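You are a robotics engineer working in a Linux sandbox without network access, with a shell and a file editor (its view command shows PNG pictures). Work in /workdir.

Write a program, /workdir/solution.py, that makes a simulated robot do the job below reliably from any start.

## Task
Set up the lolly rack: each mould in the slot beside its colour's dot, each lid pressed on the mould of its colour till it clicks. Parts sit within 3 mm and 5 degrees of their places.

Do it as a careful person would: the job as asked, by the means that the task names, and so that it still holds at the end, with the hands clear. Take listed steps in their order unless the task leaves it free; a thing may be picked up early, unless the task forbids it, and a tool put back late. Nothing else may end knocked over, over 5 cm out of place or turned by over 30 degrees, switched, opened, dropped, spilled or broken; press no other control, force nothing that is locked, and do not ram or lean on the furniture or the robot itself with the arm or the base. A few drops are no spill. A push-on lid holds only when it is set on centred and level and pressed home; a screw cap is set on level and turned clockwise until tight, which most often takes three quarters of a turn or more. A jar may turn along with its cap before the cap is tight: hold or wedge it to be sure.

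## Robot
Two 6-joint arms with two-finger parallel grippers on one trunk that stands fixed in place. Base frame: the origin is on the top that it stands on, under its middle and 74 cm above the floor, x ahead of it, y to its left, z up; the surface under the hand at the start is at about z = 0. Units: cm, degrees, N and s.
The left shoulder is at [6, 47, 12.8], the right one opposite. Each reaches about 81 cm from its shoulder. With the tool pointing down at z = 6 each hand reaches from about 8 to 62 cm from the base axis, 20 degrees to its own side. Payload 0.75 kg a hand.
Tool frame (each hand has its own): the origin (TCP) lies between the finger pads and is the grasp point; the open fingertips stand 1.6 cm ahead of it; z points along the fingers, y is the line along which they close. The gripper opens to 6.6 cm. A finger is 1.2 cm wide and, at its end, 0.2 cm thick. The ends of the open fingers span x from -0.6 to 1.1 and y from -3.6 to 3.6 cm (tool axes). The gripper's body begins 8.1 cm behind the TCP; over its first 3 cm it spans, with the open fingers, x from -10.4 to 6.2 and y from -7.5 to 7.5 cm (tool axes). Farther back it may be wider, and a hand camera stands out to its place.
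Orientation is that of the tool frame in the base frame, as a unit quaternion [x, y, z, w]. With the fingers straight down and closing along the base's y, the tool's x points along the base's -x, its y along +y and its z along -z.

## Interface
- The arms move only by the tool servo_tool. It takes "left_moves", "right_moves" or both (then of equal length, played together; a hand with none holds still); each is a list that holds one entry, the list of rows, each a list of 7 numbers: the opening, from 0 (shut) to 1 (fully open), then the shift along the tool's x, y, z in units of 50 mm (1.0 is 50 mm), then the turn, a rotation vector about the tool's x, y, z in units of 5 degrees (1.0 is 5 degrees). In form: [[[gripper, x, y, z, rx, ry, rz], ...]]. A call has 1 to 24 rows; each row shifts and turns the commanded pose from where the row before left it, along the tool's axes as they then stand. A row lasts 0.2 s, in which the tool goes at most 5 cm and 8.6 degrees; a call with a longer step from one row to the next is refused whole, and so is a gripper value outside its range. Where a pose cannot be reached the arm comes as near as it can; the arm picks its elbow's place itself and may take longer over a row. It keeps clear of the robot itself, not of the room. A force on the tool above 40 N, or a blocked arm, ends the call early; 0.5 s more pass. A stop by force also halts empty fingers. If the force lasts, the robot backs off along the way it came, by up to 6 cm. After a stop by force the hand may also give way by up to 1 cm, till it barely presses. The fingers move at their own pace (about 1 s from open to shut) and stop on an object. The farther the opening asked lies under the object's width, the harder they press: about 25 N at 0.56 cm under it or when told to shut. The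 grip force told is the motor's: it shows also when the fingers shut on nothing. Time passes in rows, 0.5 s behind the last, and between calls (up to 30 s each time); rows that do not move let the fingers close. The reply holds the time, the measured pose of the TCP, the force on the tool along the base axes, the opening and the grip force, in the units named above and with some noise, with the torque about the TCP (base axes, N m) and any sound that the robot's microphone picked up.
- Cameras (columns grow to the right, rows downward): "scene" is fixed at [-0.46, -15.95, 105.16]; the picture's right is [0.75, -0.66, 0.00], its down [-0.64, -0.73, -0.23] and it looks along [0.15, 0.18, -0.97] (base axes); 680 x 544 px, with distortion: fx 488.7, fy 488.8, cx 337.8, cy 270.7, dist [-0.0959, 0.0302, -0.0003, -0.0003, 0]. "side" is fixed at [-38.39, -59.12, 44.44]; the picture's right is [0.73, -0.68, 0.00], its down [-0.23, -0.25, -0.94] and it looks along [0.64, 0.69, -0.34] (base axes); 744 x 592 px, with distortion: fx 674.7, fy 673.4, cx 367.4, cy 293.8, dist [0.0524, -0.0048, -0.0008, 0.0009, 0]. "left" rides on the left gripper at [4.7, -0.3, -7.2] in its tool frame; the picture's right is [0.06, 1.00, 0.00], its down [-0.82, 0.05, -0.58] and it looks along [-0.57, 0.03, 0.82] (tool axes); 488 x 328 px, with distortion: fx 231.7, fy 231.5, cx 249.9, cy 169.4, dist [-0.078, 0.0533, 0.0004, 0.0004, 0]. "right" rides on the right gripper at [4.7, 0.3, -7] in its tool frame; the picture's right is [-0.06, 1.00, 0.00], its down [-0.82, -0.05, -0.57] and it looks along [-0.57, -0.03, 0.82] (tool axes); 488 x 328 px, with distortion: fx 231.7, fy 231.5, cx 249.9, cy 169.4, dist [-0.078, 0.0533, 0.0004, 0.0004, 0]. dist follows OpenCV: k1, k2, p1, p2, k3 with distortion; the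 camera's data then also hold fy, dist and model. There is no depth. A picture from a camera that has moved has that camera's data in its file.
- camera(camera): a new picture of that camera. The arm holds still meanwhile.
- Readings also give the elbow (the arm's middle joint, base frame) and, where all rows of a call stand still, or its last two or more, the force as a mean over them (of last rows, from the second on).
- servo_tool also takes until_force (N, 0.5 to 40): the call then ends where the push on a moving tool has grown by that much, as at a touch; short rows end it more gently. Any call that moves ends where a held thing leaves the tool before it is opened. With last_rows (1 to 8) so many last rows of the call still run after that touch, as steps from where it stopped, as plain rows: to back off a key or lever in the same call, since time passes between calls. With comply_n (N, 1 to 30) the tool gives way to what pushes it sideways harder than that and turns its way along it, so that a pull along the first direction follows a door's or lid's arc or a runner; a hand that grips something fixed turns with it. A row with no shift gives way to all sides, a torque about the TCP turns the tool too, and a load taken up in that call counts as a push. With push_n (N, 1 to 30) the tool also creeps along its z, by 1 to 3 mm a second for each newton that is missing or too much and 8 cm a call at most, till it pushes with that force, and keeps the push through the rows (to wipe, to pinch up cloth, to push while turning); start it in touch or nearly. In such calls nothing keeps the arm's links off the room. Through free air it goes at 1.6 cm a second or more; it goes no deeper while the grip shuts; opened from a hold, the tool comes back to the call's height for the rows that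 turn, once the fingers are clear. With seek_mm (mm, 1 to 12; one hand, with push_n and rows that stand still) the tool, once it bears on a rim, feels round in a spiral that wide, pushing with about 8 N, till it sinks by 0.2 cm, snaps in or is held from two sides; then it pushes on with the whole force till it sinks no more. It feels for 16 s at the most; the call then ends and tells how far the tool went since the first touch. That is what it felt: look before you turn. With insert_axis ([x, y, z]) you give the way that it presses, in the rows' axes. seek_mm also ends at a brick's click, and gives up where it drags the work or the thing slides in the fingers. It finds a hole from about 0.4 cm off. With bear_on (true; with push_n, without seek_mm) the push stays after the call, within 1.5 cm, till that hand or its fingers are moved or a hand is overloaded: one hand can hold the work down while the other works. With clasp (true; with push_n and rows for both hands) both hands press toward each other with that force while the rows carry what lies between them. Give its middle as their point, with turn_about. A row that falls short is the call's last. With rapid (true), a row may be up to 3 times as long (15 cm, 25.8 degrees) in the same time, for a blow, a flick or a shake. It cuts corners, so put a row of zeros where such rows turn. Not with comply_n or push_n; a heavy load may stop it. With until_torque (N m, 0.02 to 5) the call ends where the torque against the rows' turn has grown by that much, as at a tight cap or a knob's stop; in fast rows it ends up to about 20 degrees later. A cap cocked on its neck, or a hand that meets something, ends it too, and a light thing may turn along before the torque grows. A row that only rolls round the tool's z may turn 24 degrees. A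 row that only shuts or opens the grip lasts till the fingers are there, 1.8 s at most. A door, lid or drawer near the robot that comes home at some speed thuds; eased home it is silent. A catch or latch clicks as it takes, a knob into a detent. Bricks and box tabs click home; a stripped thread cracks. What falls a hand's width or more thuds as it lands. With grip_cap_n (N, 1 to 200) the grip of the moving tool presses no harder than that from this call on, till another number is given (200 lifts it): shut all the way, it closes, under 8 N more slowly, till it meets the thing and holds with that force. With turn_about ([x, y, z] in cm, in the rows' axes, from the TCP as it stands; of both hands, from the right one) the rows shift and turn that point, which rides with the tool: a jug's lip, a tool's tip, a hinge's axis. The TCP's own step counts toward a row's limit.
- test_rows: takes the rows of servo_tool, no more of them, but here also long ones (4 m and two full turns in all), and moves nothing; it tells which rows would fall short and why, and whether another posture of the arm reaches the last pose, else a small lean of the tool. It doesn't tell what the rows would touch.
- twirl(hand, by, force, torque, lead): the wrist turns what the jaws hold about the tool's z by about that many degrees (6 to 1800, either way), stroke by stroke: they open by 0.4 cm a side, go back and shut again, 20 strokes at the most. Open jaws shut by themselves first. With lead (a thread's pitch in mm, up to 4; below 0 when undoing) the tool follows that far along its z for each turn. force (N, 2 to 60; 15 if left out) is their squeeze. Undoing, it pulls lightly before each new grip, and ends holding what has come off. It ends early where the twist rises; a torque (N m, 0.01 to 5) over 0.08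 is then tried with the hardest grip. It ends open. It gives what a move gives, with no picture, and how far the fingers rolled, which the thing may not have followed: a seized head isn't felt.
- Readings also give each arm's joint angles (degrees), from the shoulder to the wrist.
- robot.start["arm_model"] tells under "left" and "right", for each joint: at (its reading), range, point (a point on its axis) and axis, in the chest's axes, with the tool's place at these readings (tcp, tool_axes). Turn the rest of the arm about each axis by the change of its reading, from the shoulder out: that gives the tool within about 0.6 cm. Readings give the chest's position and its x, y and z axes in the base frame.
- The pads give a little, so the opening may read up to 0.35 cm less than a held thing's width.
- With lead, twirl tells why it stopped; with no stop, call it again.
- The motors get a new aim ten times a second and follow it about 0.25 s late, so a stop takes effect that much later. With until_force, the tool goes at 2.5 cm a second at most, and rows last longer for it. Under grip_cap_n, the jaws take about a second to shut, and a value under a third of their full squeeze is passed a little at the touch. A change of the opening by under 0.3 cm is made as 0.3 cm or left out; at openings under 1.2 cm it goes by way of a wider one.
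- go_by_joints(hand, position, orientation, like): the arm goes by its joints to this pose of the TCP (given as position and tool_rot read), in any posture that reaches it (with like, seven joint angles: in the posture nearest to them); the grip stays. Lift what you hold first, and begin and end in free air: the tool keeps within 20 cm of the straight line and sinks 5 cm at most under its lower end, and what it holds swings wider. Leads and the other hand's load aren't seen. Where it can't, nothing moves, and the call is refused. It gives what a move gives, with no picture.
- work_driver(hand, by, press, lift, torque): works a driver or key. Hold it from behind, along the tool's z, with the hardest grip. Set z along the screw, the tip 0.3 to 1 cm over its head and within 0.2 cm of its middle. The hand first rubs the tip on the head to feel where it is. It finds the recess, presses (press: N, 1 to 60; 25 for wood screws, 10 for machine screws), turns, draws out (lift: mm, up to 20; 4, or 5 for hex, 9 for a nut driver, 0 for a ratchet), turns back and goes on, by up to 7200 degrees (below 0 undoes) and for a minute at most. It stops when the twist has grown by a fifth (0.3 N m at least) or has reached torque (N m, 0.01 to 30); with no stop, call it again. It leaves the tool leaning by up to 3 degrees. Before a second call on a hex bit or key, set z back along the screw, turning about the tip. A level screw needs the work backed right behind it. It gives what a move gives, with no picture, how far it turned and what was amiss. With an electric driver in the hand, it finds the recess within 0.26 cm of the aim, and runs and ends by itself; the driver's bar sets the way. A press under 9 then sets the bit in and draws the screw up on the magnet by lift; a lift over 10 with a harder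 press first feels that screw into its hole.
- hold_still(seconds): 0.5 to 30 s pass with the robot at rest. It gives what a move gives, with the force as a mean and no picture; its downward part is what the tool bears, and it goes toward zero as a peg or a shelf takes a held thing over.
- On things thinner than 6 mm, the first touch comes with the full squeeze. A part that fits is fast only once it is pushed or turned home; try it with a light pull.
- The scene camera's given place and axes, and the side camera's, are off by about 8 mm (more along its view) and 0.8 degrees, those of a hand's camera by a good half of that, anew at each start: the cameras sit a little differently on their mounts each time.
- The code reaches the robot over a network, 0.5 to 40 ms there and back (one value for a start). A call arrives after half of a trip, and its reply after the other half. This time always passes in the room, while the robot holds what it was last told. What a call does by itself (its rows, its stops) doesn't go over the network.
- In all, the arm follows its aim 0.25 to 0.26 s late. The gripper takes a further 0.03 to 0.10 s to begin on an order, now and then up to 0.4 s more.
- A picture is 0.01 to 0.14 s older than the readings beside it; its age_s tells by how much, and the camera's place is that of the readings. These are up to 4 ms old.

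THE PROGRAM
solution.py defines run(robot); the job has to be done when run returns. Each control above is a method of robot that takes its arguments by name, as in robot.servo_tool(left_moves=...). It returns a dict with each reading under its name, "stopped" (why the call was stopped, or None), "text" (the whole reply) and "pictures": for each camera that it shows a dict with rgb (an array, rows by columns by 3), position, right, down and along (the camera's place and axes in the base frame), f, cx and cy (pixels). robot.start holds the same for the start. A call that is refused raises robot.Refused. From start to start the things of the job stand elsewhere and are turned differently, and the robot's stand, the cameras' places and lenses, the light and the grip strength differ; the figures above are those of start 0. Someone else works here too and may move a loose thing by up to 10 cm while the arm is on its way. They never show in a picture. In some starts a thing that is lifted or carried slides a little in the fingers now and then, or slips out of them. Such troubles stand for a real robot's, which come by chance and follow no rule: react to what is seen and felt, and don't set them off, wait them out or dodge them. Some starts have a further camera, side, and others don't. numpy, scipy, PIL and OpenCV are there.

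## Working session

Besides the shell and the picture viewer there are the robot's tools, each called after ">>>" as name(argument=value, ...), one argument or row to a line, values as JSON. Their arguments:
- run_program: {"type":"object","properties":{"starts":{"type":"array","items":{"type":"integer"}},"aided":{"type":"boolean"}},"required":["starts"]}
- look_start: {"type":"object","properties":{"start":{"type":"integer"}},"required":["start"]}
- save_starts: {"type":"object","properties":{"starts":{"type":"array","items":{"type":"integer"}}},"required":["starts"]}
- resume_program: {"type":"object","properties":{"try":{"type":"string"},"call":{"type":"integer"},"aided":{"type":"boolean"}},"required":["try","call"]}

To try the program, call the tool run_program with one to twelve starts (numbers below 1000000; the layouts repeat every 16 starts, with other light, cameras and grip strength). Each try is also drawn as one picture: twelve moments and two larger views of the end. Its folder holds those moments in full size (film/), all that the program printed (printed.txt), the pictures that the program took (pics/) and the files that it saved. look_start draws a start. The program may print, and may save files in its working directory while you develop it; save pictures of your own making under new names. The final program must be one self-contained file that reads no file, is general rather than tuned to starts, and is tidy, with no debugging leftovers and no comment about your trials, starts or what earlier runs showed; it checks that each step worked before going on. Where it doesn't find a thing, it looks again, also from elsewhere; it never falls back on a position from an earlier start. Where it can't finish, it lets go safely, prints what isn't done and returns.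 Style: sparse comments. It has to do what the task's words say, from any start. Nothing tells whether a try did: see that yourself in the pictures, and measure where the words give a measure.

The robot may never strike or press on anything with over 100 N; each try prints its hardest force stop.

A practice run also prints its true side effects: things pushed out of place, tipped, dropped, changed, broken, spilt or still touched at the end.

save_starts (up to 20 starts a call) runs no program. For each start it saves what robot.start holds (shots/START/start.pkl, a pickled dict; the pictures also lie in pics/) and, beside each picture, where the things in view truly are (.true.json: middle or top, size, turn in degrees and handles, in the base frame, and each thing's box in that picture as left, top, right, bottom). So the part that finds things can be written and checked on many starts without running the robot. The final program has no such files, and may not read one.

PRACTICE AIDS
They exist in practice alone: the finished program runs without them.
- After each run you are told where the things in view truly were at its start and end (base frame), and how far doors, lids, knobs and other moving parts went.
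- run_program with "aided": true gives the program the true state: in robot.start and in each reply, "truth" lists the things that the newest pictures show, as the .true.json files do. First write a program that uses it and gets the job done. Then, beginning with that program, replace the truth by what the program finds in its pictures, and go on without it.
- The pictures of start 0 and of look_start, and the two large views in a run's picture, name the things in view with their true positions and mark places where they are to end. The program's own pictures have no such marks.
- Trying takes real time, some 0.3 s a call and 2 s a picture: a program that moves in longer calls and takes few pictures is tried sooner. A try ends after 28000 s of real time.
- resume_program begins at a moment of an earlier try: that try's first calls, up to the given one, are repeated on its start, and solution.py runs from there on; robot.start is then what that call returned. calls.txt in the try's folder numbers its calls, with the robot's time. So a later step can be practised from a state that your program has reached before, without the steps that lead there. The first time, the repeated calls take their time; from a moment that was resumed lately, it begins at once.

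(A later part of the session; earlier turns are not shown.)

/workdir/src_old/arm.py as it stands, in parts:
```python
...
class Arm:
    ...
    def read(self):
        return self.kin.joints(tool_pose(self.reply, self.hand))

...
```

```bash
cd /workdir && sed -n 1000,1480p solution.py
```

```text
class Planner:
    """Finds free paths, places to look from, and the grasps and changes of grasp that bring a part home."""

    def __init__(self, world):
        self.world = world
        self.random = np.random.default_rng(1)
        air = pose(Rotation.random(5000, 2).as_matrix(), self.random.uniform((16, -24, 17), (42, 24, 30), (5000, 3)))
        spots = np.array([flat(*v) for v in self.random.uniform((12, -36, 0), (46, 36, 360), (2500, 3))])
        flips = np.tile([np.eye(4), HALF_TURN], (len(spots) // 2, 1, 1))
        self.places = {(shape, in_air): air if in_air else spots @ RESTS[shape][0][0] @ flips
                       for shape in (MOULD, LID) for in_air in (0, 1)}
        self.tables = {}

    def route(self, arm, goal, margin, without=()):
        """Postures that lead to the goal and keep the margin, but near an end that has less; or None."""
        world, kin = self.world, arm.kin
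        free = world.gauge(arm, world.hand_boxes(arm), world.boxes(without, [world.arms[OTHER[arm.hand]]]), margin + 0.5)
        ends = np.array([arm.q, goal])
        tools, spare, room = kin.forward(ends), free(ends), min(3, kin.room(ends).min() - 0.5)

        def fine(qs):
            far, turned = gap(kin.forward(qs)[:, None], tools)
            needed = np.minimum(margin, (spare - 0.2 + 0.3 * np.maximum(far + turned / 6 - 4, 0)).min(1))
            return (free(qs) >= needed) & (kin.room(qs) > room)

        middle = line(*tools, 2)[0]
        near = [backed(T, d) for T in tools for d in (4, 9)] + [shifted(T, d * Z) for T in (*tools, middle) for d in (3, 6, 10, 16)]
        scattered = ends[0] + self.random.uniform(-0.1, 1.1, (150, 6)) * (ends[1] - ends[0]) \
            + self.random.normal(0, 1, (150, 6)) * (14, 14, 16, 20, 20, 20) - (0, 10, 0, 0, 0, 0)
        nodes = np.clip(np.vstack([kin.joints(np.array(near)), scattered]), kin.limits[:, 0] + 7, kin.limits[:, 1] - 7)
        nodes = np.vstack([ends, nodes[fine(nodes)][:70]])
        length = np.abs(nodes[:, None] - nodes) @ LEVERS
        heap, paths = [(0.0, 0.0, 0, ())], {}
        for _ in range(300):
            while heap and heap[0][2] in paths:
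                heapq.heappop(heap)
            if not heap:
                break
            _, cost, node, before = heapq.heappop(heap)
            if before and not fine(np.linspace(nodes[before[-1]], nodes[node], 2 + int(length[before[-1], node] / 2))).all():
                continue
            paths[node] = before + (node,)
            if node == 1:
                return [nodes[i] for i in paths[1][1:]]
            for after, step in enumerate(length[node] + 8):
                heapq.heappush(heap, (cost + step + 1.3 * length[after, 1], cost + step, after, paths[node]))
        return None

    def sights(self, arm, target, distance, axes, margin, angle=21.0):
        """Of tool poses with these axes, those from which the camera sees the target clearly, and their strains."""
        spot = self.world.calibration.mount(arm.hand)[:3, 3] + distance * turn(Y, -angle)[:, 2]
        poses = pose(axes, target - axes @ spot)
        strain = arm.kin.strain(poses)
        around = self.world.boxes(arms=[self.world.arms[OTHER[arm.hand]]])
        ok = np.isfinite(strain)
        if ok.any():
            ok[ok] = self.world.gauge(arm, gripper(WIDEST), around, margin + 0.5)(arm.kin.joints(poses[ok])) >= margin
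        return poses[ok], strain[ok]

    def vantage(self, arm, part, distance, like, margin):
        """A tool pose, turned little from the given one, for a look at a thing."""
        turns = unit(self.random.normal(size=(160, 3))) * np.radians(np.linspace(0, 75, 160))[:, None]
        poses, strain = self.sights(arm, part.middle, distance, Rotation.from_rotvec(turns).as_matrix() @ like[:3, :3], margin)
        if not len(poses):
            return None
        eyes = (poses @ self.world.calibration.mount(arm.hand))[:, :3, 3]
        around, points = self.world.boxes([part], [self.world.arms[OTHER[arm.hand]]]), apply(part.T, part.shape.points[::5])
        blocked = np.array([hidden(eye, points, around).mean() for eye in eyes])
        return poses[np.argmin(gap(poses, like)[1] / 8 + strain + 8 * blocked)]

    def effort(self, arm, poses):
        """The strain of going straight through tool poses that lie along the first axis."""
        jump = np.abs(np.diff(arm.kin.joints(poses), axis=0)).max((0, -1))
        return np.where(jump < 45, arm.kin.strain(poses).mean(0) + ramp(poses[0, ..., 2, 2], -0.6, 0.4) ** 2 * 2, np.inf)

    def squeeze(self, arm, hand, poses, around, least):
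        """A cost for tight places along tool poses, infinite for too tight ones."""
        spare = self.world.gauge(arm, hand, around, 1.5)(arm.kin.joints(poses)).min()
        return 2.5 * ramp(spare, 1.2, 0) ** 2 + 20 * max(0, -spare) if spare > least else math.inf

    def sunk(self, part):
        """How deep the part reaches into the rack, the holder or a mould."""
        sockets = [t for t in self.world.things() if t is not part and (t.shape in (RACK, HOLDER) or (t.shape is MOULD and t.home))]
        tops = [t.T[2, 3] for t in sockets if clearance(part.boxes, t.boxes) < (0.5 if part.T[2, 2] > 0.8 else -0.5)]
        return max(tops, default=-math.inf) - apply(part.T, part.shape.vertices)[:, 2].min()

    def lift_needed(self, part):
        return max(2.5, self.sunk(part) + 1)

    def pick_cost(self, arm, part, grasp, around, lift):
        """The cost of picking a part up. With it, by how much to lean the grasp about a lying lid's axis,
        and how much higher to grip so that the fingertips stay off the table."""
        lowest, hand = apply(part.T, part.shape.vertices)[:, 2].min(), gripper(grasp.opening)
        T, options = shifted(part.T, -lowest * (lowest < 1) * Z), [(math.inf, (0, 0))]
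        for roll in (0, -13, 13, -25, 25) if part.shape is LID and abs(T[2, 2]) < 0.6 > abs((T @ grasp.T)[2, 1]) else (0,):
            way = T @ flat(0, 0, roll) @ grasp.way_in
            higher = max(0.0, 0.28 - bottom(placed(way[0], hand)))
            if way[0, 2, 2] > -0.4 or higher > 0.65 or min(options)[0] < abs(roll) / 12:
                continue
            way = shifted(way, higher * Z)
            up = np.array([shifted(way[0], d * lift * Z) for d in (0.5, 1)])
            cost = self.effort(arm, np.vstack([way[::-1], up])) + 0.8 * (between(way[0, :3, 2], -Z) / 45) ** 2
            if cost < math.inf:
                cost += self.squeeze(arm, hand, way, around, part.margin) + abs(roll) / 12 + 4 * higher
            if cost < math.inf:
                options.append((cost + 0.3 * self.squeeze(arm, gripper(grasp.width), up, around, part.margin), (roll, higher)))
        cost, manner = min(options)
        return cost + 3 * likeness(arm, grasp, part.failed), manner

    def fit_cost(self, arm, part, grasp):
        """The cost of bringing a part home from this grasp, and whether to give it a half turn for that."""
        held, hover = part.arm is arm and arm.grasp is grasp, HOVER[part.shape]
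        if held:
            tool, heights = inv(arm.grip), (0.1, hover - 3, hover - 2) if part.shape is LID else (FREE_FALL, hover - 1.8, hover - 0.8)
        else:
            tool, heights = grasp.T, (0.1 if part.shape is LID else 0.6, hover - 1, hover)
        tilt = between(tool[:3, 2], -Z)
        if not grasp.head or tilt > 52:
            return math.inf, False
        options = []
        for flipped in (False, True):
            T = self.world.seat(part.colour) @ (HALF_TURN if flipped else np.eye(4)) @ tool
            way = shifted(T, np.outer(heights, Z))
            cost = self.effort(arm, way) + (tilt / 22) ** 2 + 1.4 * grasp.across
            if cost < math.inf:
                cost += self.squeeze(arm, gripper(grasp.opening), way, self.world.boxes([part, self.world.twin(part)]), part.margin)
            options.append((cost + 3 * likeness(arm, grasp, part.missed + ([] if held else part.awkward)), flipped))
        return min(options)

    def spare_places(self, arm):
        """Tool poses in which the held part can be left on a free patch of the table, the gentlest first."""
        world, hand = self.world, self.world.hand_boxes(arm)
        T = np.array([pointing((x, y, 0), *angles) for x, y, *angles in
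                      self.random.uniform((12, -48, -180, -55, -55), (46, 48, 180, 55, 55), (3000, 5))])
        T[:, 2, 3] = 0.15 - bottom(placed(T, hand))
        part = T @ arm.grip
        fall = np.min([between(part[:, 2, :3], sign * rest[2, :3]) for rest, _, _ in RESTS[arm.part.shape] for sign in (1, -1)], 0) / 8 \
            if arm.part.shape is MOULD else part[:, 2, 3]
        cost = self.effort(arm, np.array([T, shifted(T, 8 * Z)])) + fall
        best = np.argsort(cost)[:min(400, np.isfinite(cost).sum())]
        free = world.gauge(arm, hand, world.boxes(arms=[world.arms[OTHER[arm.hand]]])[1:], 6)(arm.kin.joints(T[best]))
        order = np.argsort(cost[best] - free)
        return T[best[order[free[order] > 2]]]

    def holds(self, shape):
        return [(arm, grasp) for arm in self.world.arms.values() for grasp in GRASPS[shape]]

    def reach(self, arm, shape, grasp, in_air):
        """The effort of taking or leaving a part with this grasp at each of the places for a change of grasp."""
        T = self.places[shape, in_air] @ grasp.T
        cost = T[:, 2, 3] / 30 if in_air else np.where(T[:, 2, 2] < -0.6, 2 + 2 * T[:, 2, 2], np.inf)
        if not in_air and clearance(placed(T[:2], gripper(grasp.opening)), TABLE).max() < 0.15:
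            cost += np.inf
        ok = np.isfinite(cost) & (norm(T[:, :3, 3] - arm.kin.hand * T[:, :3, 2] - arm.kin.shoulder) < arm.kin.upper + arm.kin.fore)
        cost[~ok] = np.inf
        cost[ok] += self.effort(arm, np.array([T[ok], backed(T[ok], 9) if in_air else shifted(T[ok], 9 * Z)]))
        return cost

    def changes(self, shape):
        """For changes of grasp by way of the table and from hand to hand: each hold's efforts at the places,
        and the least cost between any two holds where nothing is in the way."""
        if shape not in self.tables:
            holds, grasps = self.holds(shape), GRASPS[shape]
            efforts = [np.array([self.reach(arm, shape, g, in_air) for arm, g in holds], np.float32) for in_air in (False, True)]
            least = np.array([[(E[:, row < np.inf] + row[row < np.inf]).min(1, initial=np.inf) for row in E] for E in efforts])
            apart = np.zeros((len(grasps), len(grasps)), bool)
            for i, g in enumerate(grasps):
                others = [j for j, h in enumerate(grasps) if h.head != g.head]
                apart[i, others] = clearance(np.array([grasps[j].sweep for j in others]), g.sweep[0], 1.2).min(1) > 1.0
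            least[1][np.kron(1 - np.eye(2), apart & apart.T) == 0] = np.inf
            self.tables[shape] = efforts, least
        return self.tables[shape]

    def change(self, part, first, second, in_air):
        """The cost and the part's pose for a change from one hold to another, with all that stands about."""
        world, shape = self.world, part.shape
        (giver, held), (taker, grasp) = (self.holds(shape)[i] for i in (first, second))
        costs = self.changes(shape)[0][in_air][[first, second]].sum(0)
        order = np.argsort(costs)[:80]
        order = order[np.isfinite(costs[order])]
        places, around = self.places[shape, in_air][order], world.boxes([part])
        ok = clearance(placed(places, shape.boxes), around[1:], 6) >= 5
        for arm, g in ((giver, held), (taker, grasp)):
            if ok.any():
                T = places[ok] @ g.T
                q = arm.kin.joints(np.array([T, backed(T, 9 if in_air else 4)]))
                ok[ok] = (world.gauge(arm, gripper(g.opening), around[0 if in_air else 1:])(q).min(0) >= 3) \
                    & (clearance(placed(T, gripper(g.opening)), TABLE) > 0.15)
        for i in np.flatnonzero(ok)[:5]:
            giving = world.arm_boxes(giver, giver.kin.joints(places[i] @ held.T), gripper(held.opening))
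            taking = taker.kin.joints(np.array([backed(places[i] @ grasp.T, d) for d in (0, 9)]))
            if not in_air or world.gauge(taker, gripper(grasp.opening), giving)(taking).min() > 0.9:
                return costs[order[i]], places[i]
        return math.inf, None

    def blocked(self, part):
        """Whether another part lies on the rack where this one has to go."""
        world = self.world
        strays = world.boxes([part, world.rack] + [p for p in world.parts if p.home])
        return part.margin > TIGHTEST and clearance(placed(world.seat(part.colour), part.shape.boxes), strays) < part.margin

    def plan(self, part, taker=None):
        """The cheapest steps that bring the part home, each as (kind, arm, grasp, detail); or None."""
        if self.blocked(part):
            return None
        holds = self.holds(part.shape)
        fits = [self.fit_cost(arm, part, g) for arm, g in holds]
        if part.arm:
            picks = [(0 if hold == (part.arm, part.arm.grasp) else math.inf, 0) for hold in holds]
        else:
            around, lift = self.world.boxes([part]), self.lift_needed(part)
            picks = [self.pick_cost(arm, part, g, around, lift) if taker in (None, arm) else (math.inf, 0) for arm, g in holds]
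        first, last = (np.array([cost for cost, _ in options]) for options in (picks, fits))
        fees = np.array([SET_DOWN + 4 * (part.shape is LID), HANDOVER])
        costs, places = self.changes(part.shape)[1] + fees[:, None, None], {}
        for _ in range(400):
            edges, to_go = costs.min(0), last
            for _ in range(4):
                to_go = np.minimum(last, (edges + to_go).min(1))
            i = int(np.argmin(first + to_go))
            if first[i] + to_go[i] == math.inf:
                break
            steps = [] if part.arm else [("pick", *holds[i], picks[i][1])]
            while last[i] > to_go[i]:
                j = int(np.argmin(edges[i] + to_go))
                key = int(np.argmin(costs[:, i, j])), i, j
                if key not in places:
                    cost, places[key] = self.change(part, i, j, key[0])
                    costs[key] = cost + fees[key[0]]
                    break
                steps.append((("set down", "hand over")[key[0]], *holds[j], places[key]))
                i = j
            else:
                return steps + [("fit", *holds[i], fits[i][1])]
        return None


def probes(loop, spacing, depth):
    """Pairs of points along a flat closed line, so deep inside and outside of it."""
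    normal = unit(np.cross(loop[1] - loop[0], loop[2] - loop[1]))
    pairs = []
    for a, b in zip(loop, np.roll(loop, -1, 0)):
        count, inward = max(1, round(norm(b - a) / spacing)), depth * np.cross(normal, unit(b - a))
        pairs += [(p + inward, p - inward) for p in a + np.outer(np.arange(0.5, count) / count, b - a)]
    return np.array(pairs)


def sweep(view, image, pairs, cap, centre, half, step, yaws):
    """The place and heading at which the image best falls from the first to the second point of all pairs."""
    pad = math.ceil(norm(pairs[..., :2]).max() / step) + 1
    xs, ys = (c + step * np.arange(-round(h / step) - pad, round(h / step) + pad + 1) for c, h in zip(centre, half))
    heights, maps = np.round(pairs[..., 2], 1), {}
    for z in np.unique(heights):
        pts = np.stack(np.meshgrid(xs, ys, z, indexing="ij"), -1)[:, :, 0]
        uv = view.project(pts)
        maps[z] = np.where(view.within(uv) & (view.local(pts)[..., 2] > 1), sample(image, uv), np.nan)
    rows, columns, best = len(xs) - 2 * pad, len(ys) - 2 * pad, (-math.inf, None)
    for yaw in yaws:
        score = np.zeros((rows, columns), np.float32)
        for cells, zs in zip(np.rint(pairs @ turn(Z, yaw).T / step).astype(int) + pad, heights):
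            high, low = (maps[z][i:i + rows, j:j + columns] for (i, j, _), z in zip(cells, zs))
            score += cv2.patchNaNs(np.clip(high - low, -cap / 2, cap), 0)
        i, j = np.unravel_index(np.argmax(score), score.shape)
        if score[i, j] > best[0]:
            best = score[i, j], flat(xs[i + pad], ys[j + pad], yaw)
    return best[1], best[0] / (cap * len(pairs))


SLOTS = [ring(*SLOT_HALF, RACK_TOP) + (sx * SLOT[0], sy * SLOT[1], 0) for sx, sy in QUADRANTS]
SPOTS = [ring(DOT_RADIUS, DOT_RADIUS, RACK_TOP) + (sx * DOT[0], sy * DOT[1], 0) for sx, sy in QUADRANTS]
PROBES = {RACK: np.vstack([probes(ring(10.5, 6.5, RACK_TOP), 2.6, 0.5)] + [probes(loop, 2.4, 0.5)[:, ::-1] for loop in SLOTS]
                          + [probes(loop, 2, 0.55)[:, ::-1] for loop in SPOTS]),
          HOLDER: np.vstack([probes(ring(11.8, 4, z), 2.2, 0.8) for z in (0, HOLDER_TOP)]),
          LEAFLET: probes(PAGE, 4, 0.9)}
WORK_AREA = (30, 0), (28, 62)
SEEN = 0.55


class Finder:
    """Finds the things in pictures and keeps the world up to date."""

    def __init__(self, world):
        self.world = world

    def look(self, name):
        link, calibration = self.world.link, self.world.calibration
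        view = View(name, link.call("camera", camera=name)["pictures"][name])
        view.T = calibration.camera(view)
        if name in HANDS:
            link.agree(name, view.given @ inv(calibration.mounts[name]))
        return view

    def screen(self, view, *things):
        """Tells the view what may hide these things."""
        view.blockers = np.delete(self.world.boxes(things, self.world.arms.values()), np.s_[1:1 + len(TRUNK)], 0)

    def search_fixture(self, view, thing):
        """Searches the table for the rack, the holder or the leaflet."""
        if thing.shape is LEAFLET:
            T, score = sweep(view, view.white, PROBES[LEAFLET], 0.5, (52, 0), (20, 40), 1.0, range(-36, 37, 3))
        elif thing.shape is RACK:
            T, score = sweep(view, view.white, PROBES[RACK], 0.35, (27, 0), (22, 36), 0.5, range(0, 180, 4))
        else:
            T, score = sweep(view, view.tint("wood"), PROBES[HOLDER], 1.0, *WORK_AREA, 0.8, range(0, 180, 6))
        T = shifted(T, -thing.shape.vertices[:, 2].min() * Z)
        self.screen(view, thing, *(p for p in self.world.parts if p.home))
        fit = Fit([view], thing.shape, thing.colour, T, spread((1, 1, 0.05), (0.1, 0.1, 4)), reaches(view, T, 1.0))
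        return fit.T if score > 0.17 and fit.share > 0.3 else None

    def see_fixture(self, view, thing, within):
        """Corrects the place of the holder or the leaflet; tells whether it is about where it was."""
        self.screen(view, thing)
        level = flat(*thing.T[:2, 3], yaw_of(thing.T)) @ resting(thing.shape, np.eye(3))
        fit = Fit([view], thing.shape, thing.colour, level, spread((within, within, 0.1), (0.3, 0.3, 2 * within)),
                  reaches(view, pose(p=thing.middle), 2 * within))
        if fit.share > 0.45 and fit.matched > 15 and (view.name == "scene" or gap(fit.T, thing.T)[0] < 1.6 * within):
            thing.T = fit.T
        return thing.T is fit.T

    def see_rack(self, view, least=12):
        """Fits the rack where it is expected and calibrates by it; tells whether that worked."""
        world, calibration = self.world, self.world.calibration
        T, _, doubt = calibration.expect(view)
        kept, world.rack.T, doubt = world.rack.T, T, doubt + spread(0.2, 0.4)
        self.screen(view, world.rack)
        within = math.sqrt(doubt.diagonal()[:3].max())
        world.rack.T = slid(view, RACK, None, T, 3 * within + 0.5)
        self.screen(view, world.rack)
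        fit = Fit([view], RACK, None, world.rack.T, doubt, reaches(view, T, 0.4 + 0.3 * within), T)
        if fit.share < 0.55 or fit.matched < (least if within < 0.7 else 30) or not calibration.see_rack(view, fit):
            world.rack.T = kept
            world.rack.unseen += fit.looked > 30
            return False
        seen, view.T = inv(view.T) @ fit.T, calibration.camera(view)
        world.rack.T, world.rack.unseen = view.T @ seen, 0
        return True

    def find_rack(self, view):
        """Looks for the rack where it was, and failing that everywhere."""
        world = self.world
        if world.rack.T is not None and self.see_rack(view):
            return True
        T = self.search_fixture(view, world.rack)
        if T is None:
            return False
        if world.rack.T is not None and gap(T, world.rack.T)[1] > 90:
            T = T @ HALF_TURN
        world.rack.T, world.dots = T, self.read_dots(view, T) or world.dots
        world.calibration.set_rack(T, 3.0)
        return self.see_rack(view)

    def rack_moved(self):
        rack = self.world.rack
        before, found, rack.unseen = rack.T, self.find_rack(self.look("scene")), 0
        return found and RACK.apart(before, rack.T) > 1.5

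    def read_dots(self, view, T):
        """Which colour lies in which quadrant of the rack at T, if the picture leaves no doubt."""
        pts = [apply(T, ring(0.3, 0.3, 0) + (sx * DOT[0], sy * DOT[1], 0)) for sx, sy in QUADRANTS]
        seen = np.array([[sample(view.tint(c), view.project(p), 0).mean() for p in pts] for c in COLOURS])
        scores = sorted((seen[range(4), order].sum(), order) for order in itertools.permutations(range(4)))
        if scores[-1][0] - scores[-2][0] > 0.6:
            return {c: QUADRANTS[k] for c, k in zip(COLOURS, scores[-1][1])}
        return None

    def blobs(self, view, part):
        """Labels the patches of the part's colour, less its dot, a twin of known place and its sheen on the fingers."""
        world, twin = self.world, self.world.twin(part)
        mask = view.tint(part.colour) > 0.5
        if world.dots and world.rack.T is not None:
            sx, sy = world.dots[part.colour]
            mask &= ~view.mask([apply(world.rack.T, ring(1.2, 1.2, 0, 1.2) + (sx * DOT[0], sy * DOT[1], 0))])
        if twin.T is not None:
            mask &= ~view.mask(twin.shape.at(twin.T), 2)
        if view.name in HANDS:
            arm = world.arms[view.name]
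            mask &= ~view.mask([corners(B) for B in placed(arm.T, arm.fingers[:2 * len(FINGER)])], 2)
        joined = cv2.dilate(cv2.morphologyEx(mask.astype(np.uint8), cv2.MORPH_OPEN, np.ones((2, 2))), np.ones((5, 5)))
        return cv2.connectedComponents(joined)[1] * mask

    def quality(self, view, part, fit, labels):
        """From 0 to 1, how well the fitted part explains the picture."""
        shape = part.looks
        pts = apply(fit.T, shape.points)
        shown = view.shows(pts)
        telling = shown & ((shape.points[:, 2] > -COLLAR) | (not view.glare))
        if telling.mean() < 0.12 or fit.matched < 6:
            return 0.0
        covered = sample(view.tint(part.colour, True), view.project(pts[telling])).mean()
        own = view.mask(shape.at(fit.T), 2)
        patches = np.isin(labels, np.setdiff1d(labels[view.mask(shape.at(fit.T))], 0))
        explained = ((patches & own).sum() + 10) / (patches.sum() + 10)
        return float(covered * explained ** 2 * fit.share ** 0.5 * (0.7 + 0.3 * shown.mean()))

    def plausible(self, shape, T, support):
        """Whether a part could rest there; an upright lid may hang on a rim by its plate."""
        overhang = 3.0 if shape is LID and T[2, 2] > 0.8 else 0.5
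        for fixture in (self.world.rack, self.world.holder, self.world.leaflet):
            if fixture.T is None:
                if fixture.shape is support:
                    return False
            elif fixture.shape is support:
                if (np.abs(apply(inv(fixture.T) @ T, shape.middle))[:2] > fixture.shape.boxes[0, 3, :2] + overhang).any():
                    return False
            elif clearance(placed(T, shape.boxes), fixture.boxes) < -1.5:
                return False
        return (np.abs(T[:2, 3] - WORK_AREA[0]) < np.add(WORK_AREA[1], 10)).all()

    def guesses(self, view, shape, patch):
        """Resting poses whose silhouettes best overlap a patch, the best first."""
        centre = np.argwhere(patch).mean(0)[::-1]
        zoom = min(1.0, 4.5 / view.scale(view.on_plane(centre, 4)))
        side, slack = 90, 12
        target = cv2.warpAffine(cv2.blur(patch.astype(np.float32), (round(1 / zoom),) * 2),
                                np.c_[zoom * np.eye(2), side / 2 + slack - zoom * centre], (side + 2 * slack,) * 2)
        found = []
        for rest, support, likelihood in RESTS[shape]:
            height, options = apply(rest, shape.middle)[2], []
            for yaw in range(0, 180 if abs(rest[2, 2]) > 0.9 else 360, 15):
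                T = flat(0, 0, yaw) @ rest
                T = shifted(T, view.on_plane(centre, height) - apply(T, shape.middle))
                model = fill(np.zeros((side, side), np.float32), [(view.project(p) - centre) * zoom + side / 2 for p in shape.at(T)])
                _, overlap, _, at = cv2.minMaxLoc(cv2.matchTemplate(target, model, cv2.TM_CCORR))
                T = shifted(T, view.on_plane(centre + np.subtract(at, slack) / zoom, height) - view.on_plane(centre, height))
                options.append((likelihood * overlap / (model.sum() + target.sum() - overlap + 1e-6), yaw, T, support, likelihood))
            options.sort(key=lambda option: -option[0])
            unlike = [o for o in options if abs((o[1] - options[0][1] + 180) % 360 - 180) > 40]
            found += [o for o in (options[0], unlike[0]) if self.plausible(shape, o[2], o[3])]
        return [o[2:] for o in sorted(found, key=lambda option: -option[0]) if o[0] > 0.2]

    def candidates(self, view, part, near=None):
        """For each patch of its colour, the best fit of the part and its quality."""
        self.screen(view, part)
        labels, leaflet, twin, found = self.blobs(view, part), self.world.leaflet, self.world.twin(part), []
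        page = view.mask([] if leaflet.T is None else [apply(leaflet.T, PAGE)])
        for label in np.argsort(-np.bincount(labels.ravel()))[:40]:
            patch = labels == label
            if not label or not patch.any():
                continue
            place = view.on_plane(np.argwhere(patch).mean(0)[::-1], 4)
            if not 1.5 < patch.sum() / view.scale(place) ** 2 < 130 or page[patch].mean() > (0.85 if near is None else 0.98) \
                    or (near is not None and norm(place - near) > 18):
                continue
            options, guesses = [], self.guesses(view, part.shape, patch)[:4]
            if twin.home and view.mask(part.shape.at(twin.T), 2)[patch].mean() > 0.3:
                guesses.append((twin.T, RACK, 1.15))
            for T, support, likelihood in guesses:
                fit = Fit([view], part.shape, part.colour, T, spread((1, 1, 0.25), (3, 3, 12)), reaches(view, T, 0.8))
                early = part.shape is LID and support is RACK and not twin.home
                if self.plausible(part.shape, fit.T, support):
                    options.append(((0.7 if early else likelihood) * self.quality(view, part, fit, labels), fit.T))
            found += sorted(options, key=lambda option: -option[0])[:1]
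        return sorted(found, key=lambda option: -option[0])

    def follow(self, view, part, prior, within, starts=None):
        """The quality and the pose of the best fit of a part that has moved by so many cm at most."""
        self.screen(view, part)
        labels, shape, options = self.blobs(view, part), part.looks, []
        for T in starts or [part.T]:
            T = slid(view, shape, part.colour, T, within) if within else T
            fit = Fit([view], shape, part.colour, T, prior, reaches(view, T, 0.25 if part.arm else 0.5), part.T)
            options.append((self.quality(view, part, fit, labels), fit.T))
        return max(options, key=lambda option: option[0])

    def locate(self, view, part):
        """Finds a loose part in a close picture, also if it has been moved; gives the quality."""
        options = self.candidates(view, part, None if part.T is None else part.middle)
        if part.T is not None:
            options.append(self.follow(view, part, spread((1, 1, 0.25), (3, 3, 8)), 2.5))
        quality, T = max(options, key=lambda option: option[0], default=(0, None))
        if quality > 0.3:
            kept, part.T = part.T, T
            freer = self.follow(view, part, spread((1, 1, 0.6), 12), 0)
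            quality, T = freer if freer[0] > quality + 0.06 else (quality, T)
            part.T = None
            if SEEN < quality < 0.85 and self.claims(view, self.world.twin(part), view.mask(part.shape.at(T)), quality + 0.1):
                quality = 0
            part.T = T if quality > SEEN else kept
        return quality

    def claims(self, view, part, patch, least):
```

```bash
cd /workdir && sed -n 1480,1990p solution.py
```

```text
    def claims(self, view, part, patch, least):
        """Whether a loose part explains the patch at least so well; if so, that is its place."""
        for quality, T in [] if part.arm or part.home else self.candidates(view, part):
            if quality > least and view.mask(part.shape.at(T))[patch].mean() > 0.5:
                part.T = T
                return True
        return False

    def note_home(self, part):
        """Notes a mould that is seen to hang in its slot, or a lid that has clicked and is seen on its mould."""
        if self.world.dots and part.T is not None and not part.arm and not part.home and (part.shape is MOULD or part.clicked):
            part.home = gap(part.T, self.world.seat(part.colour))[0] < 1 and between(part.T[:3, 2], Z) < 15

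    def refresh_around(self, view, part):
        """Corrects the places of the part's neighbours, and finds those that were hidden."""
        world = self.world
        for other in world.parts:
            if other.T is None:
                self.locate(view, other)
        for thing in world.things():
            if thing is part or thing.arm or thing.home or clearance(thing.boxes, part.boxes, 12) >= 12:
                continue
            if thing in (world.holder, world.leaflet):
                self.see_fixture(view, thing, 0.5)
            elif thing is world.rack:
                self.see_rack(view)
            else:
                quality, T = self.follow(view, thing, spread((0.7, 0.7, 0.2), (0.3, 0.3, 5)), 1.5)
                thing.T = T if quality > SEEN else thing.T

    def see_held(self, view, arm):
        """Measures how the part sits in the fingers, where it can only slide and pivot between the pads."""
        part, tool, pad = arm.part, arm.T, PAD * X + 0.5 * Z
        white = min([12] + [clearance(part.boxes, t.boxes, 12) for t in self.world.things() if t.shape in (RACK, LEAFLET)])
        view.glare = arm.grasp.head and white < 12
        closing = arm.grip[:3, 0 if arm.grasp.across else 1]
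        square = pose(rot(np.cross(closing, Y) * np.sign(closing[1])), pad) @ shifted(arm.grip, -pad)
        square[1, 3], play, last = 0, 4 if part.shape is LID and not arm.grasp.head else 1.2, arm.grip
        axes = tool[:3, :3], tool[:3, :3] @ (square[:3, 3] - pad)
        arm.grip = square
        firm = arm.grasp.head and white < (12 if part.shape is LID else 5)  # the far end, which shows a pivot, mirrors white things
        quality, T = self.follow(view, part, spread((0.3, 0.15, 0.3), (play, 0.1 if firm else 4, play), *axes), 0, [tool @ last])
        if firm:  # a poor fit tells little about the distance
            sight = unit(T[:3, 3] - view.eye)
            T = shifted(T, -ramp(quality, 0.68, 0.58) * ((T - tool @ last)[:3, 3] @ sight) * sight)
        if quality < (0.62 if firm else 0.76):
            starts = [tool @ pose(turn(Y, angle), pad + slide * Z) @ shifted(square, -pad)
                      for angle in (0, -6, 6, -13, 13, -25, 25, -42, 42, -65, 65, -90, 90) for slide in (0, 0.7)]
            loose = self.follow(view, part, spread((1.0, 0.15, 1.0), (play, 40, play), *axes), 1.0, starts)
            quality, T = loose if loose[0] > quality + (0.15 if loose[0] < 0.66 else 0.1 if firm else 0.03) else (quality, T)
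        arm.hold(part, inv(tool) @ T if quality > 0.4 else last)
        return quality

    def covers(self, view, part):
        """How much of what should be seen of a part has its colour; 1 if too little of it can be seen to tell."""
        self.screen(view, part)
        pts = apply(part.T, part.shape.points)
        pts = pts[view.shows(pts) & (pts[:, 2] > RACK_TOP)]
        return sample(view.tint(part.colour, True), view.project(pts)).mean() if len(pts) > 5 else 1.0

    def survey(self):
        """Brings all places up to date from the scene camera."""
        world, view = self.world, self.look("scene")
        if self.find_rack(view):
            for part in world.parts:
                part.home = part.home and self.covers(view, part) > 0.2
        for thing in (world.leaflet, world.holder):
            if thing.T is None or not self.see_fixture(view, thing, 0.5):
                T = self.search_fixture(view, thing)
                thing.T = thing.T if T is None else T
        for colour in COLOURS:
            self.survey_colour(view, [p for p in (world.moulds[colour], world.lids[colour]) if not p.arm and not p.home])
        for part in world.parts:
            self.note_home(part)
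        return view

    def survey_colour(self, view, parts):
        """Shares the patches of one colour out between its loose parts."""
        before = {p: p.T for p in parts if p.T is not None and clearance(p.boxes, self.world.boxes([p])) < 1}  # not what fell
        for part in parts:
            part.T = None
        while parts:
            options = [(quality, T, part) for part in parts for quality, T in self.candidates(view, part)]
            for part in parts:
                if part in before:
                    part.T = before[part]
                    quality, T = self.follow(view, part, spread((0.7, 0.7, 0.03), (0.1, 0.1, 3)), 1.5)
                    options.append((quality + 0.15 * (quality > 0.2), T, part))
                    part.T = None
            quality, T, part = max(options, key=lambda option: option[0], default=(0, None, None))
            if quality < 0.25:
                break
            part.T = T
            parts.remove(part)


MOST_SETBACKS = 10
AIMS = ((0, 0, 0), (0, 0, 0), (0, 0.15, 0), (0, -0.15, 0), (0.18, 0, 0), (-0.18, 0, 0))  # after so many misses


class Job:
    def __init__(self, robot):
        self.world = World(robot)
        self.planner, self.finder = Planner(self.world), Finder(self.world)
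        self.arms = list(self.world.arms.values())

    def go(self, arm, T, margin=3.0):
        goal = arm.kin.joints(arm.within_reach(T, 0 * X))
        if np.abs(goal - arm.q).max() < 2:
            return
        if arm.part and self.planner.sunk(arm.part) > 0:
            raise Trouble("what the %s hand holds is not clear" % arm.hand)
        for share in (1, 1, 0.6, 0.3):
            if path := self.planner.route(arm, goal, share * margin):
                return arm.follow(path)
        raise Trouble("the %s arm has no free way" % arm.hand)

    def park(self, *arms):
        for arm in arms:
            x, y, _ = arm.kin.shoulder
            self.go(arm, pointing((x + 19, y + math.copysign(5, y), 32), 0), 5)

    def other(self, arm):
        return self.world.arms[OTHER[arm.hand]]

    def nearest(self, place):
        """The arm on that side, with the other one parked."""
        arm = self.world.arms["left" if place[1] > 0 else "right"]
        self.park(self.other(arm))
        return arm

    def calibrate(self, arm):
        """Looks at the rack from unlike postures."""
        world, random = self.world, self.planner.random
        self.park(self.other(arm))
        axes = np.array([pointing(0 * X, *angles)[:3, :3] for angles in random.uniform((-150, -25, -35), (150, 40, 35), (500, 3))])
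        visited, seen = [], 0
        for _ in range(10):
            poses, strain = self.planner.sights(arm, world.rack.T[:3, 3], random.uniform(23, 30), axes, 6 if seen else 9, 14)
            if not len(poses):
                continue
            postures = arm.kin.joints(poses)
            novelty = np.min([norm((postures - q) * (1, 1, 1, 1, 1, 0.5)) for q in visited], 0) if visited else 0
            best = np.argmax(novelty / 40 - strain - between(poses[:, :3, 2], -Z) / (60 if seen else 15))
            visited.append(postures[best])
            self.go(arm, poses[best], 6)
            view = self.finder.look(arm.hand)
            if self.finder.see_rack(view) or (len(visited) - seen > 1 and self.finder.find_rack(view)):
                seen += 1
                world.dots = world.dots or self.finder.read_dots(view, world.rack.T)
            if seen == 6:
                break
        if seen < 3:
            raise Trouble("the %s hand's camera does not find the rack" % arm.hand)
        arm.calibrated = True

    def scan(self, found, start):
        """Looks at a place from aslant, then down on the table outward from there, till found says yes to a view."""
        spots = np.array(list(itertools.product((10, 28, 46), (-48, -29, -10, 10, 29, 48), (3,))))
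        axes = np.array([pointing(0 * X, yaw, tilt)[:3, :3] for yaw in range(-150, 151, 30) for tilt in (-45, -30, 0, 15, 30, 45)])
        for spot, distance, slant in [(start, 27, 45)] * 2 + [(spot, 33, 0) for spot in spots[np.argsort(norm(spots - start))]]:
            arm = self.nearest(spot)
            poses, strain = self.planner.sights(arm, spot, distance, axes, 6, 14)
            if len(poses) and not arm.part:
                mount = self.world.calibration.mount(arm.hand)[:, 3]
                sights, same = (poses @ mount)[:, :3] - spot, (arm.T @ mount)[:3] - spot
                cost = strain + np.abs(between(sights, Z) - slant) / 12 + slant / 15 * ramp(between(sights, same), 45, 0)
                self.go(arm, poses[np.argmin(cost + self.planner.random.random(len(poses)))], 5)
                if found(self.finder.look(arm.hand)):
                    return True
        return False

    def inspect(self, arm, part, like):
        """Finds a loose part and its neighbours with the hand's camera."""
        arm.set_jaws(WIDEST)
        quality = 0
        for distance, yaw in ((21, 0), (27, 50), (21, -50)):
            T = self.planner.vantage(arm, part, distance, pose(turn(Z, yaw)) @ like, 3.5)
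            if T is None:
                continue
            self.go(arm, T)
            view, before = self.finder.look(arm.hand), part.middle
            quality = self.finder.locate(view, part)
            self.finder.refresh_around(view, part)
            if quality > 0.75 and norm(part.middle - before) < 4:
                break
        if quality < SEEN:
            part.unseen += 1
            raise Trouble("it is not where it was")
        self.finder.note_home(part)

    def take(self, arm, part, grasp, roll=0, higher=0.0):
        """Closes in on a part under the camera's eye and shuts the fingers on it."""
        giver, T, within = part.arm, part.T, 2.0
        relative = shifted(flat(0, 0, roll) @ grasp.T, higher * T[2, :3])
        opening = min(WIDEST, grasp.opening + 1.2 * bool(giver))
        arm.set_jaws(opening)
        self.go(arm, backed(T @ relative, 7), 2.0)
        for distance, tolerance in ((7, 0.7), (2.6, 0.3 if giver else 0.18), (0, 0.3)):
            for attempt in range(4):
                if distance < 7 or attempt:
                    arm.straight(backed(T @ relative, distance))
                    arm.settle(backed(T @ relative, distance), 0.13, along=arm.T[:3, 2])
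                view = self.finder.look(arm.hand)
                prior = spread(0.4, (2, 4, 2), giver.T[:3, :3]) if giver else spread(within / 2, (0.3, 0.3, 4))
                quality, seen = self.finder.follow(view, part, prior, within, [T])
                if quality < 0.45:
                    raise Trouble("it was lost from sight")
                part.T = T = line(T, seen, 2)[0] if attempt else seen
                within = 0.7
                far, turned = gap(arm.T, backed(T @ relative, distance))
                if far < tolerance * (1 + attempt / 2) and turned < 2.5 + attempt + 2 * bool(giver):
                    break
            else:
                raise Trouble("the hand does not line up with it")
            if distance == 7 and not giver:
                self.finder.refresh_around(view, part)
                way = np.array([backed(T @ relative, d) for d in (0, 1.5, 3.5)])
                if clearance(placed(way, gripper(opening)), self.world.boxes([part])[1:]).min() < part.margin - 0.3:
                    raise Trouble("something is in the fingers' way")
        grip = inv(arm.T) @ T
        if not grasp.least < arm.set_jaws(0) < grasp.width + 0.3:
            arm.set_jaws(opening)
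            raise Trouble("the fingers did not close on it as they should")
        arm.hold(part, grip)
        part.drift = np.zeros(3)

    def check_grip(self, arm, view=None):
        if self.finder.see_held(view or self.finder.look(arm.hand), arm) < 0.4:
            raise Trouble("it cannot be made out in the fingers")

    def pick(self, part, arm, grasp, manner):
        self.park(self.other(arm))
        self.inspect(arm, part, part.T @ flat(0, 0, manner[0]) @ grasp.T)
        if part.home:
            return
        steps = self.planner.plan(part, arm)
        if not steps:
            raise Trouble("the %s hand cannot get at it" % arm.hand)
        _, _, grasp, manner = steps[0]
        lift = self.planner.lift_needed(part)
        part.failed.append((arm, grasp))
        self.take(arm, part, grasp, *manner)
        self.raise_hand(arm, lift)
        self.check_grip(arm)
        part.failed.pop()

    def raise_hand(self, arm, least, wanted=11.0):
        """Lifts the hand by the least height, and on till all that it carries is at the wanted one, if it can."""
        lowest = bottom(placed(arm.T, self.world.hand_boxes(arm)))
        ends = shifted(arm.T, np.outer(np.linspace(max(least, wanted - lowest), least, 4), Z))
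        arm.straight(next(iter(ends[arm.kin.strain(ends) < 4]), ends[-1]), 1.3)

    def release(self, arm):
        arm.set_jaws(arm.grasp.opening)
        self.world.things()
        arm.let_go()

    def hand_over(self, part, taker, grasp, place):
        giver = part.arm
        self.park(taker)
        self.go(giver, place @ inv(giver.grip))
        self.check_grip(giver)
        part.awkward.append((taker, grasp))
        self.take(taker, part, grasp)
        part.awkward.pop()
        self.release(giver)
        giver.straight(backed(giver.T, 7), 1.5)
        self.check_grip(taker)
        self.park(giver)

    def leave(self, arm, T):
        """Brings the held part down to the table with the tool at T, lets go and draws back."""
        arm.straight(shifted(T, 0.8 * Z))
        arm.settle(shifted(T, 0.8 * Z), 0.15)
        arm.straight(shifted(T, -0.15 * Z), 0.3)
        self.release(arm)
        arm.straight(backed(arm.T, 3.5))
        self.raise_hand(arm, 2)

    def set_down(self, part, taker, grasp, place):
        arm = part.arm
        self.park(self.other(arm))
        self.go(arm, shifted(place, 6 * Z) @ inv(arm.grip))
        self.check_grip(arm)
        self.leave(arm, place @ inv(arm.grip))

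    def put_aside(self, arm):
        try:
            for T in self.planner.spare_places(arm)[:1]:
                self.go(arm, shifted(T, 8 * Z))
                self.leave(arm, T)
        except Trouble as trouble:
            print("While putting a part aside: %s." % trouble)
            self.recover()

    def line_up(self, arm, seat, height, end, slack):
        """Holds the part that high over its seat, as seen by the hand's camera, with its end within the slack.
        Gives the pose that the part would have straight below."""
        for attempt in range(6):
            view = self.finder.look(arm.hand)
            seen = self.finder.see_rack(view, 12 if height > 3 else 30)
            if not seen and height > 3 and (self.world.rack.unseen or (not attempt and self.finder.rack_moved())):
                raise Trouble("the rack is not where it was")
            self.check_grip(arm, view)
            wanted, now = shifted(seat(), height * Z), arm.T @ arm.grip
            miss = apply(now, end) - apply(wanted, end)
            allowed = slack * (1 + 0.3 * attempt)
            if norm(miss[:, :2]).max() < allowed and abs(miss[:, 2].mean()) < 0.15 + 2 * allowed and gap(now, wanted)[1] < 1.5 + 8 * allowed:
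                return shifted(now, (seat()[2, 3] - now[2, 3]) * Z)
            T, tip = wanted @ inv(arm.grip), apply(arm.grip, end.mean(0))
            if gap(now, wanted)[1] > 10 or norm(miss[:, :2]).max() > 1.5:
                if height < 3:
                    break
                arm.straight(shifted(T, Z), point=tip)
            if norm(apply(arm.T, tip) - apply(T, tip)) > 0.6:
                arm.straight(T, point=tip)
            arm.settle(T, slack / 2, tip)
        raise Trouble("it does not line up with its seat")

    def lower(self, arm, seat, *heights):
        """Goes down in steps; tells whether the hand kept up with all of them."""
        for height in heights:
            T = shifted(seat, height * Z) @ inv(arm.grip)
            arm.straight(T, 0.5, arm.grip[:3, 3])
            if arm.T[2, 3] - T[2, 3] > (0.5 if arm.force[2] > 3.5 else 0.95):
                return False
        return True

    def hang_mould(self, arm, seat):
        entry, part = MOULD_HEIGHT - COLLAR, arm.part
        below = self.line_up(arm, seat, entry + 0.55, ring(2, 1, -MOULD_HEIGHT), 0.1)
        free = self.lower(arm, below, entry - 0.4)
        drift = apply(arm.T @ arm.grip, -MOULD_HEIGHT * Z) - apply(below, -MOULD_HEIGHT * Z)
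        if not (free and self.lower(arm, below, entry - 1.1)):
            part.drift = np.clip(drift, -0.3, 0.3) * (1, 1, 0)
            return False
        heights = np.linspace(0.15, FREE_FALL, 8)
        hands = placed(shifted(seat() @ inv(arm.grip), np.outer(heights, Z)), gripper(arm.grasp.opening))
        last = min([FREE_FALL, *heights[clearance(hands, self.world.boxes([part])) > 0.12]])
        return self.lower(arm, seat(), 4.5, 2 + last / 2, last)

    def push_lid(self, arm, below):
        """Pushes the lid down ever harder till it clicks, unless it stands on the rim or slides in the fingers."""
        self.lower(arm, below, 0.3)
        last, most = math.inf, min(29 + 2 * len(arm.part.missed), 34)
        for newtons in range(5, 60, 4):
            height = (arm.T @ arm.grip)[2, 3] - below[2, 3]
            strained = norm(arm.force * (0.7, 0.7, 1)) > most or (height < last - 0.5 and arm.force[2] > 15)
            if arm.clicked or (newtons > 14 and height > 0.5) or (newtons > 20 and strained):
                break
            arm.lean(shifted(below, min(height, 0.4) * Z) @ inv(arm.grip), arm.grip[:3, 3], newtons)
            last = height
        arm.lean(arm.T, arm.grip[:3, 3], 0)

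    def set_lid(self, arm, seat):
        arm.heard = ""
        try:
            below = self.line_up(arm, seat, STICK_END + 1, ring(0.5, 0.15, -STICK_END), 0.35)
            if self.lower(arm, below, 5.4, 4.5) and self.lower(arm, seat(), PLUG + 0.9):
                self.push_lid(arm, self.line_up(arm, seat, PLUG + 0.6, ring(2, 1, -PLUG), 0.14))
        except Trouble:
            if not arm.clicked:
                raise
        arm.part.clicked = arm.clicked
        return arm.clicked

    def fit(self, part, arm, grasp, flipped):
        world = self.world

        def seat():
            T = world.seat(part.colour) @ pose(p=AIMS[len(part.missed) % len(AIMS)]) @ (HALF_TURN if flipped else np.eye(4))
            return shifted(T, -0.65 * part.drift)

        self.park(self.other(arm))
        tallest = max([0] + [p.shape.vertices[:, 2].max() + COLLAR * (p.shape is part.shape is MOULD) for p in world.parts if p.home])
        while True:
            over = [shifted(seat(), (HOVER[part.shape] + 0.5 + share * tallest) * Z) @ inv(arm.grip) for share in (1, 0.5, 0)]
            self.go(arm, next((T for T in over if arm.kin.strain(T) < 2.5), over[-1]), 2.0)
            if (self.hang_mould if part.shape is MOULD else self.set_lid)(arm, seat):
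                break
            part.missed.append((arm, arm.grasp))
            world.calibration.let_rack_drift(0.3)
            if len(part.missed) % 3 == 0:
                raise Trouble("it does not go home")
            self.raise_hand(arm, self.planner.lift_needed(part))
            self.park(arm)
            self.check_grip(arm)
        self.release(arm)
        part.home = True
        world.calibration.let_rack_drift(0.15)
        self.raise_hand(arm, 5.5)
        view = self.finder.look(arm.hand)
        if self.finder.see_rack(view) and self.finder.follow(view, part, spread(0.12, 0.5), 0)[0] < 0.3:
            part.home = False
            raise Trouble("it does not sit in its place")

    def draw_back(self, arm):
        if clearance(placed(arm.T, self.world.hand_boxes(arm)), self.world.boxes([arm.part], [self.other(arm)])) > 3:
            return
        if arm.part:
            self.raise_hand(arm, self.planner.lift_needed(arm.part))
        else:
            arm.straight(backed(arm.T, 5))

    def recover(self):
        """After a setback: sees what the hands still hold and draws them back. What will not come free is let go."""
        self.world.calibration.let_rack_drift(0.3)
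        for arm in sorted(self.arms, key=lambda arm: arm.part is not None and arm.part.arm is arm):
            for again in (False, True):
                try:
                    if arm.part and (again or arm.part.arm is not arm or arm.width < max(0.03, arm.grasp.least - 0.1)):
                        self.release(arm)
                    self.draw_back(arm)
                except Trouble as trouble:
                    print("While drawing back: %s." % trouble)
                if not arm.part or self.planner.sunk(arm.part) <= 0:
                    break
            arm.sync()

    def prepare(self):
        world = self.world
        self.park(*sorted(self.arms, key=lambda arm: arm.part is not None))
        for arm in self.arms:
            arm.sync()
            if arm.part:
                self.finder.see_held(self.finder.look(arm.hand), arm)
        self.finder.survey()
        if (world.rack.T is None or world.rack.unseen) and not self.scan(self.finder.find_rack, 28 * X):
            raise Trouble("the rack is nowhere to be seen")
        if not all(arm.calibrated for arm in self.arms):
            for arm in self.arms:
                if not arm.calibrated:
                    self.calibrate(arm)
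            self.park(*self.arms)
            self.finder.survey()
        if not world.dots:
            raise Trouble("the rack's dots cannot be told apart")

    def bring_home(self, part):
        """Tells whether there was a way to try."""
        self.prepare()
        if part.home:
            return True
        if not part.arm and (part.T is None or part.unseen > 1):
            last = self.world.twin(part) if part.shape is LID else part  # a lid on its mould shows only from the side
            start, part.T, part.unseen = 28 * X if last.T is None else last.middle, None, 0
            if not self.scan(lambda view: self.finder.locate(view, part) > SEEN, start):
                part.setbacks += 2
                raise Trouble("it is nowhere to be seen")
        actions = {"pick": self.pick, "hand over": self.hand_over, "set down": self.set_down, "fit": self.fit}
        taker, ready = None, False
        for _ in range(10):
            steps = self.planner.plan(part, taker)
            if not steps and not part.arm:
                self.inspect(self.nearest(part.middle), part, pointing(0 * X, 0))
                steps = None if part.home else self.planner.plan(part)
            if not steps:
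                return part.home
            kind, taker, grasp, detail = steps[0]
            if ready and part.arm and kind != "fit":
                part.awkward.append((part.arm, part.arm.grasp))
            actions[kind](part, taker, grasp, detail)
            if part.home:
                return True
            ready = len(steps) == 2
        raise Trouble("the changes of grasp lead nowhere")

    def attempt(self, part):
        """Tries to bring a part home; a part that makes no headway in the hand is put aside."""
        try:
            if self.bring_home(part):
                print("The %s is in place." % part)
                return True
            print("There is no way to bring the %s home for now." % part)
            stuck, part.margin = True, max(TIGHTEST, part.margin - 0.16)
        except Trouble as trouble:
            print("Setback with the %s: %s." % (part, trouble))
            self.recover()
            stuck = part.setbacks % 3 == 2
        part.setbacks += 1
        if part.arm and (stuck or part.setbacks >= MOST_SETBACKS):
            self.put_aside(part.arm)
        return not stuck

    def run(self):
        world, waiting = self.world, []
        for arm in self.arms:
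            arm.sync()
        for _ in range(100):
            todo = [p for p in world.parts if not p.home and (p.arm or p.setbacks < MOST_SETBACKS)
                    and (p.shape is MOULD or world.twin(p).home)]
            if todo:
                part = min(todo, key=lambda p: (not p.arm, p.shape is LID, waiting.count(p)))
                waiting = waiting if self.attempt(part) else waiting + [part]
                continue
            done = [p for p in world.parts if p.home]
            try:
                self.prepare()
                self.park(*self.arms)
            except Trouble as trouble:
                print("While checking the result: %s." % trouble)
                self.recover()
            if all(p.home for p in done):
                break
        left = [str(p) for p in world.parts if not p.home]
        print("Not in place: %s." % ", ".join(left) if left else "The rack is set up.")


def run(robot):
    Job(robot).run()
```

```bash
cd /workdir && python3 - <<'E'
import ast,re,collections
s=open('solution.py').read()
t=ast.parse(s)
defs=[]
for n in ast.walk(t):
    if isinstance(n,(ast.FunctionDef,ast.ClassDef)): defs.append(n.name)
for n in t.body:
    if isinstance(n,ast.Assign):
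        for x in ast.walk(n):
            if isinstance(x,ast.Name) and isinstance(x.ctx,ast.Store): defs.append(x.id)
attrs={n.attr for n in ast.walk(t) if isinstance(n,ast.Attribute) and isinstance(n.ctx,ast.Store)}
loads={n.attr for n in ast.walk(t) if isinstance(n,ast.Attribute) and isinstance(n.ctx,ast.Load)}
print('unused defs',[d for d in set(defs) if len(re.findall(r'\b'+d+r'\b',s))<2])
print('attrs never read',attrs-loads)
for f in ast.walk(t):
    if isinstance(f,ast.FunctionDef):
        st={x.id for x in ast.walk(f) if isinstance(x,ast.Name) and isinstance(x.ctx,ast.Store)}|{a.arg for a in f.args.args}
        ld={x.id for x in ast.walk(f) if isinstance(x,ast.Name) and isinstance(x.ctx,ast.Load)}
        u=st-ld-{'_','self'}
        if u: print(f.name,u)
print([i+1 for i,l in enumerate(s.splitlines()) if len(l)>135])
print(re.findall(r'open\(|pickle|truth|imwrite|np\.load|np\.save',s))
E
```

```text
unused defs ['__str__']
attrs never read {'pitch'}
set_down {'taker', 'grasp'}
fit {'grasp'}
[1136, 1788]
[]
```

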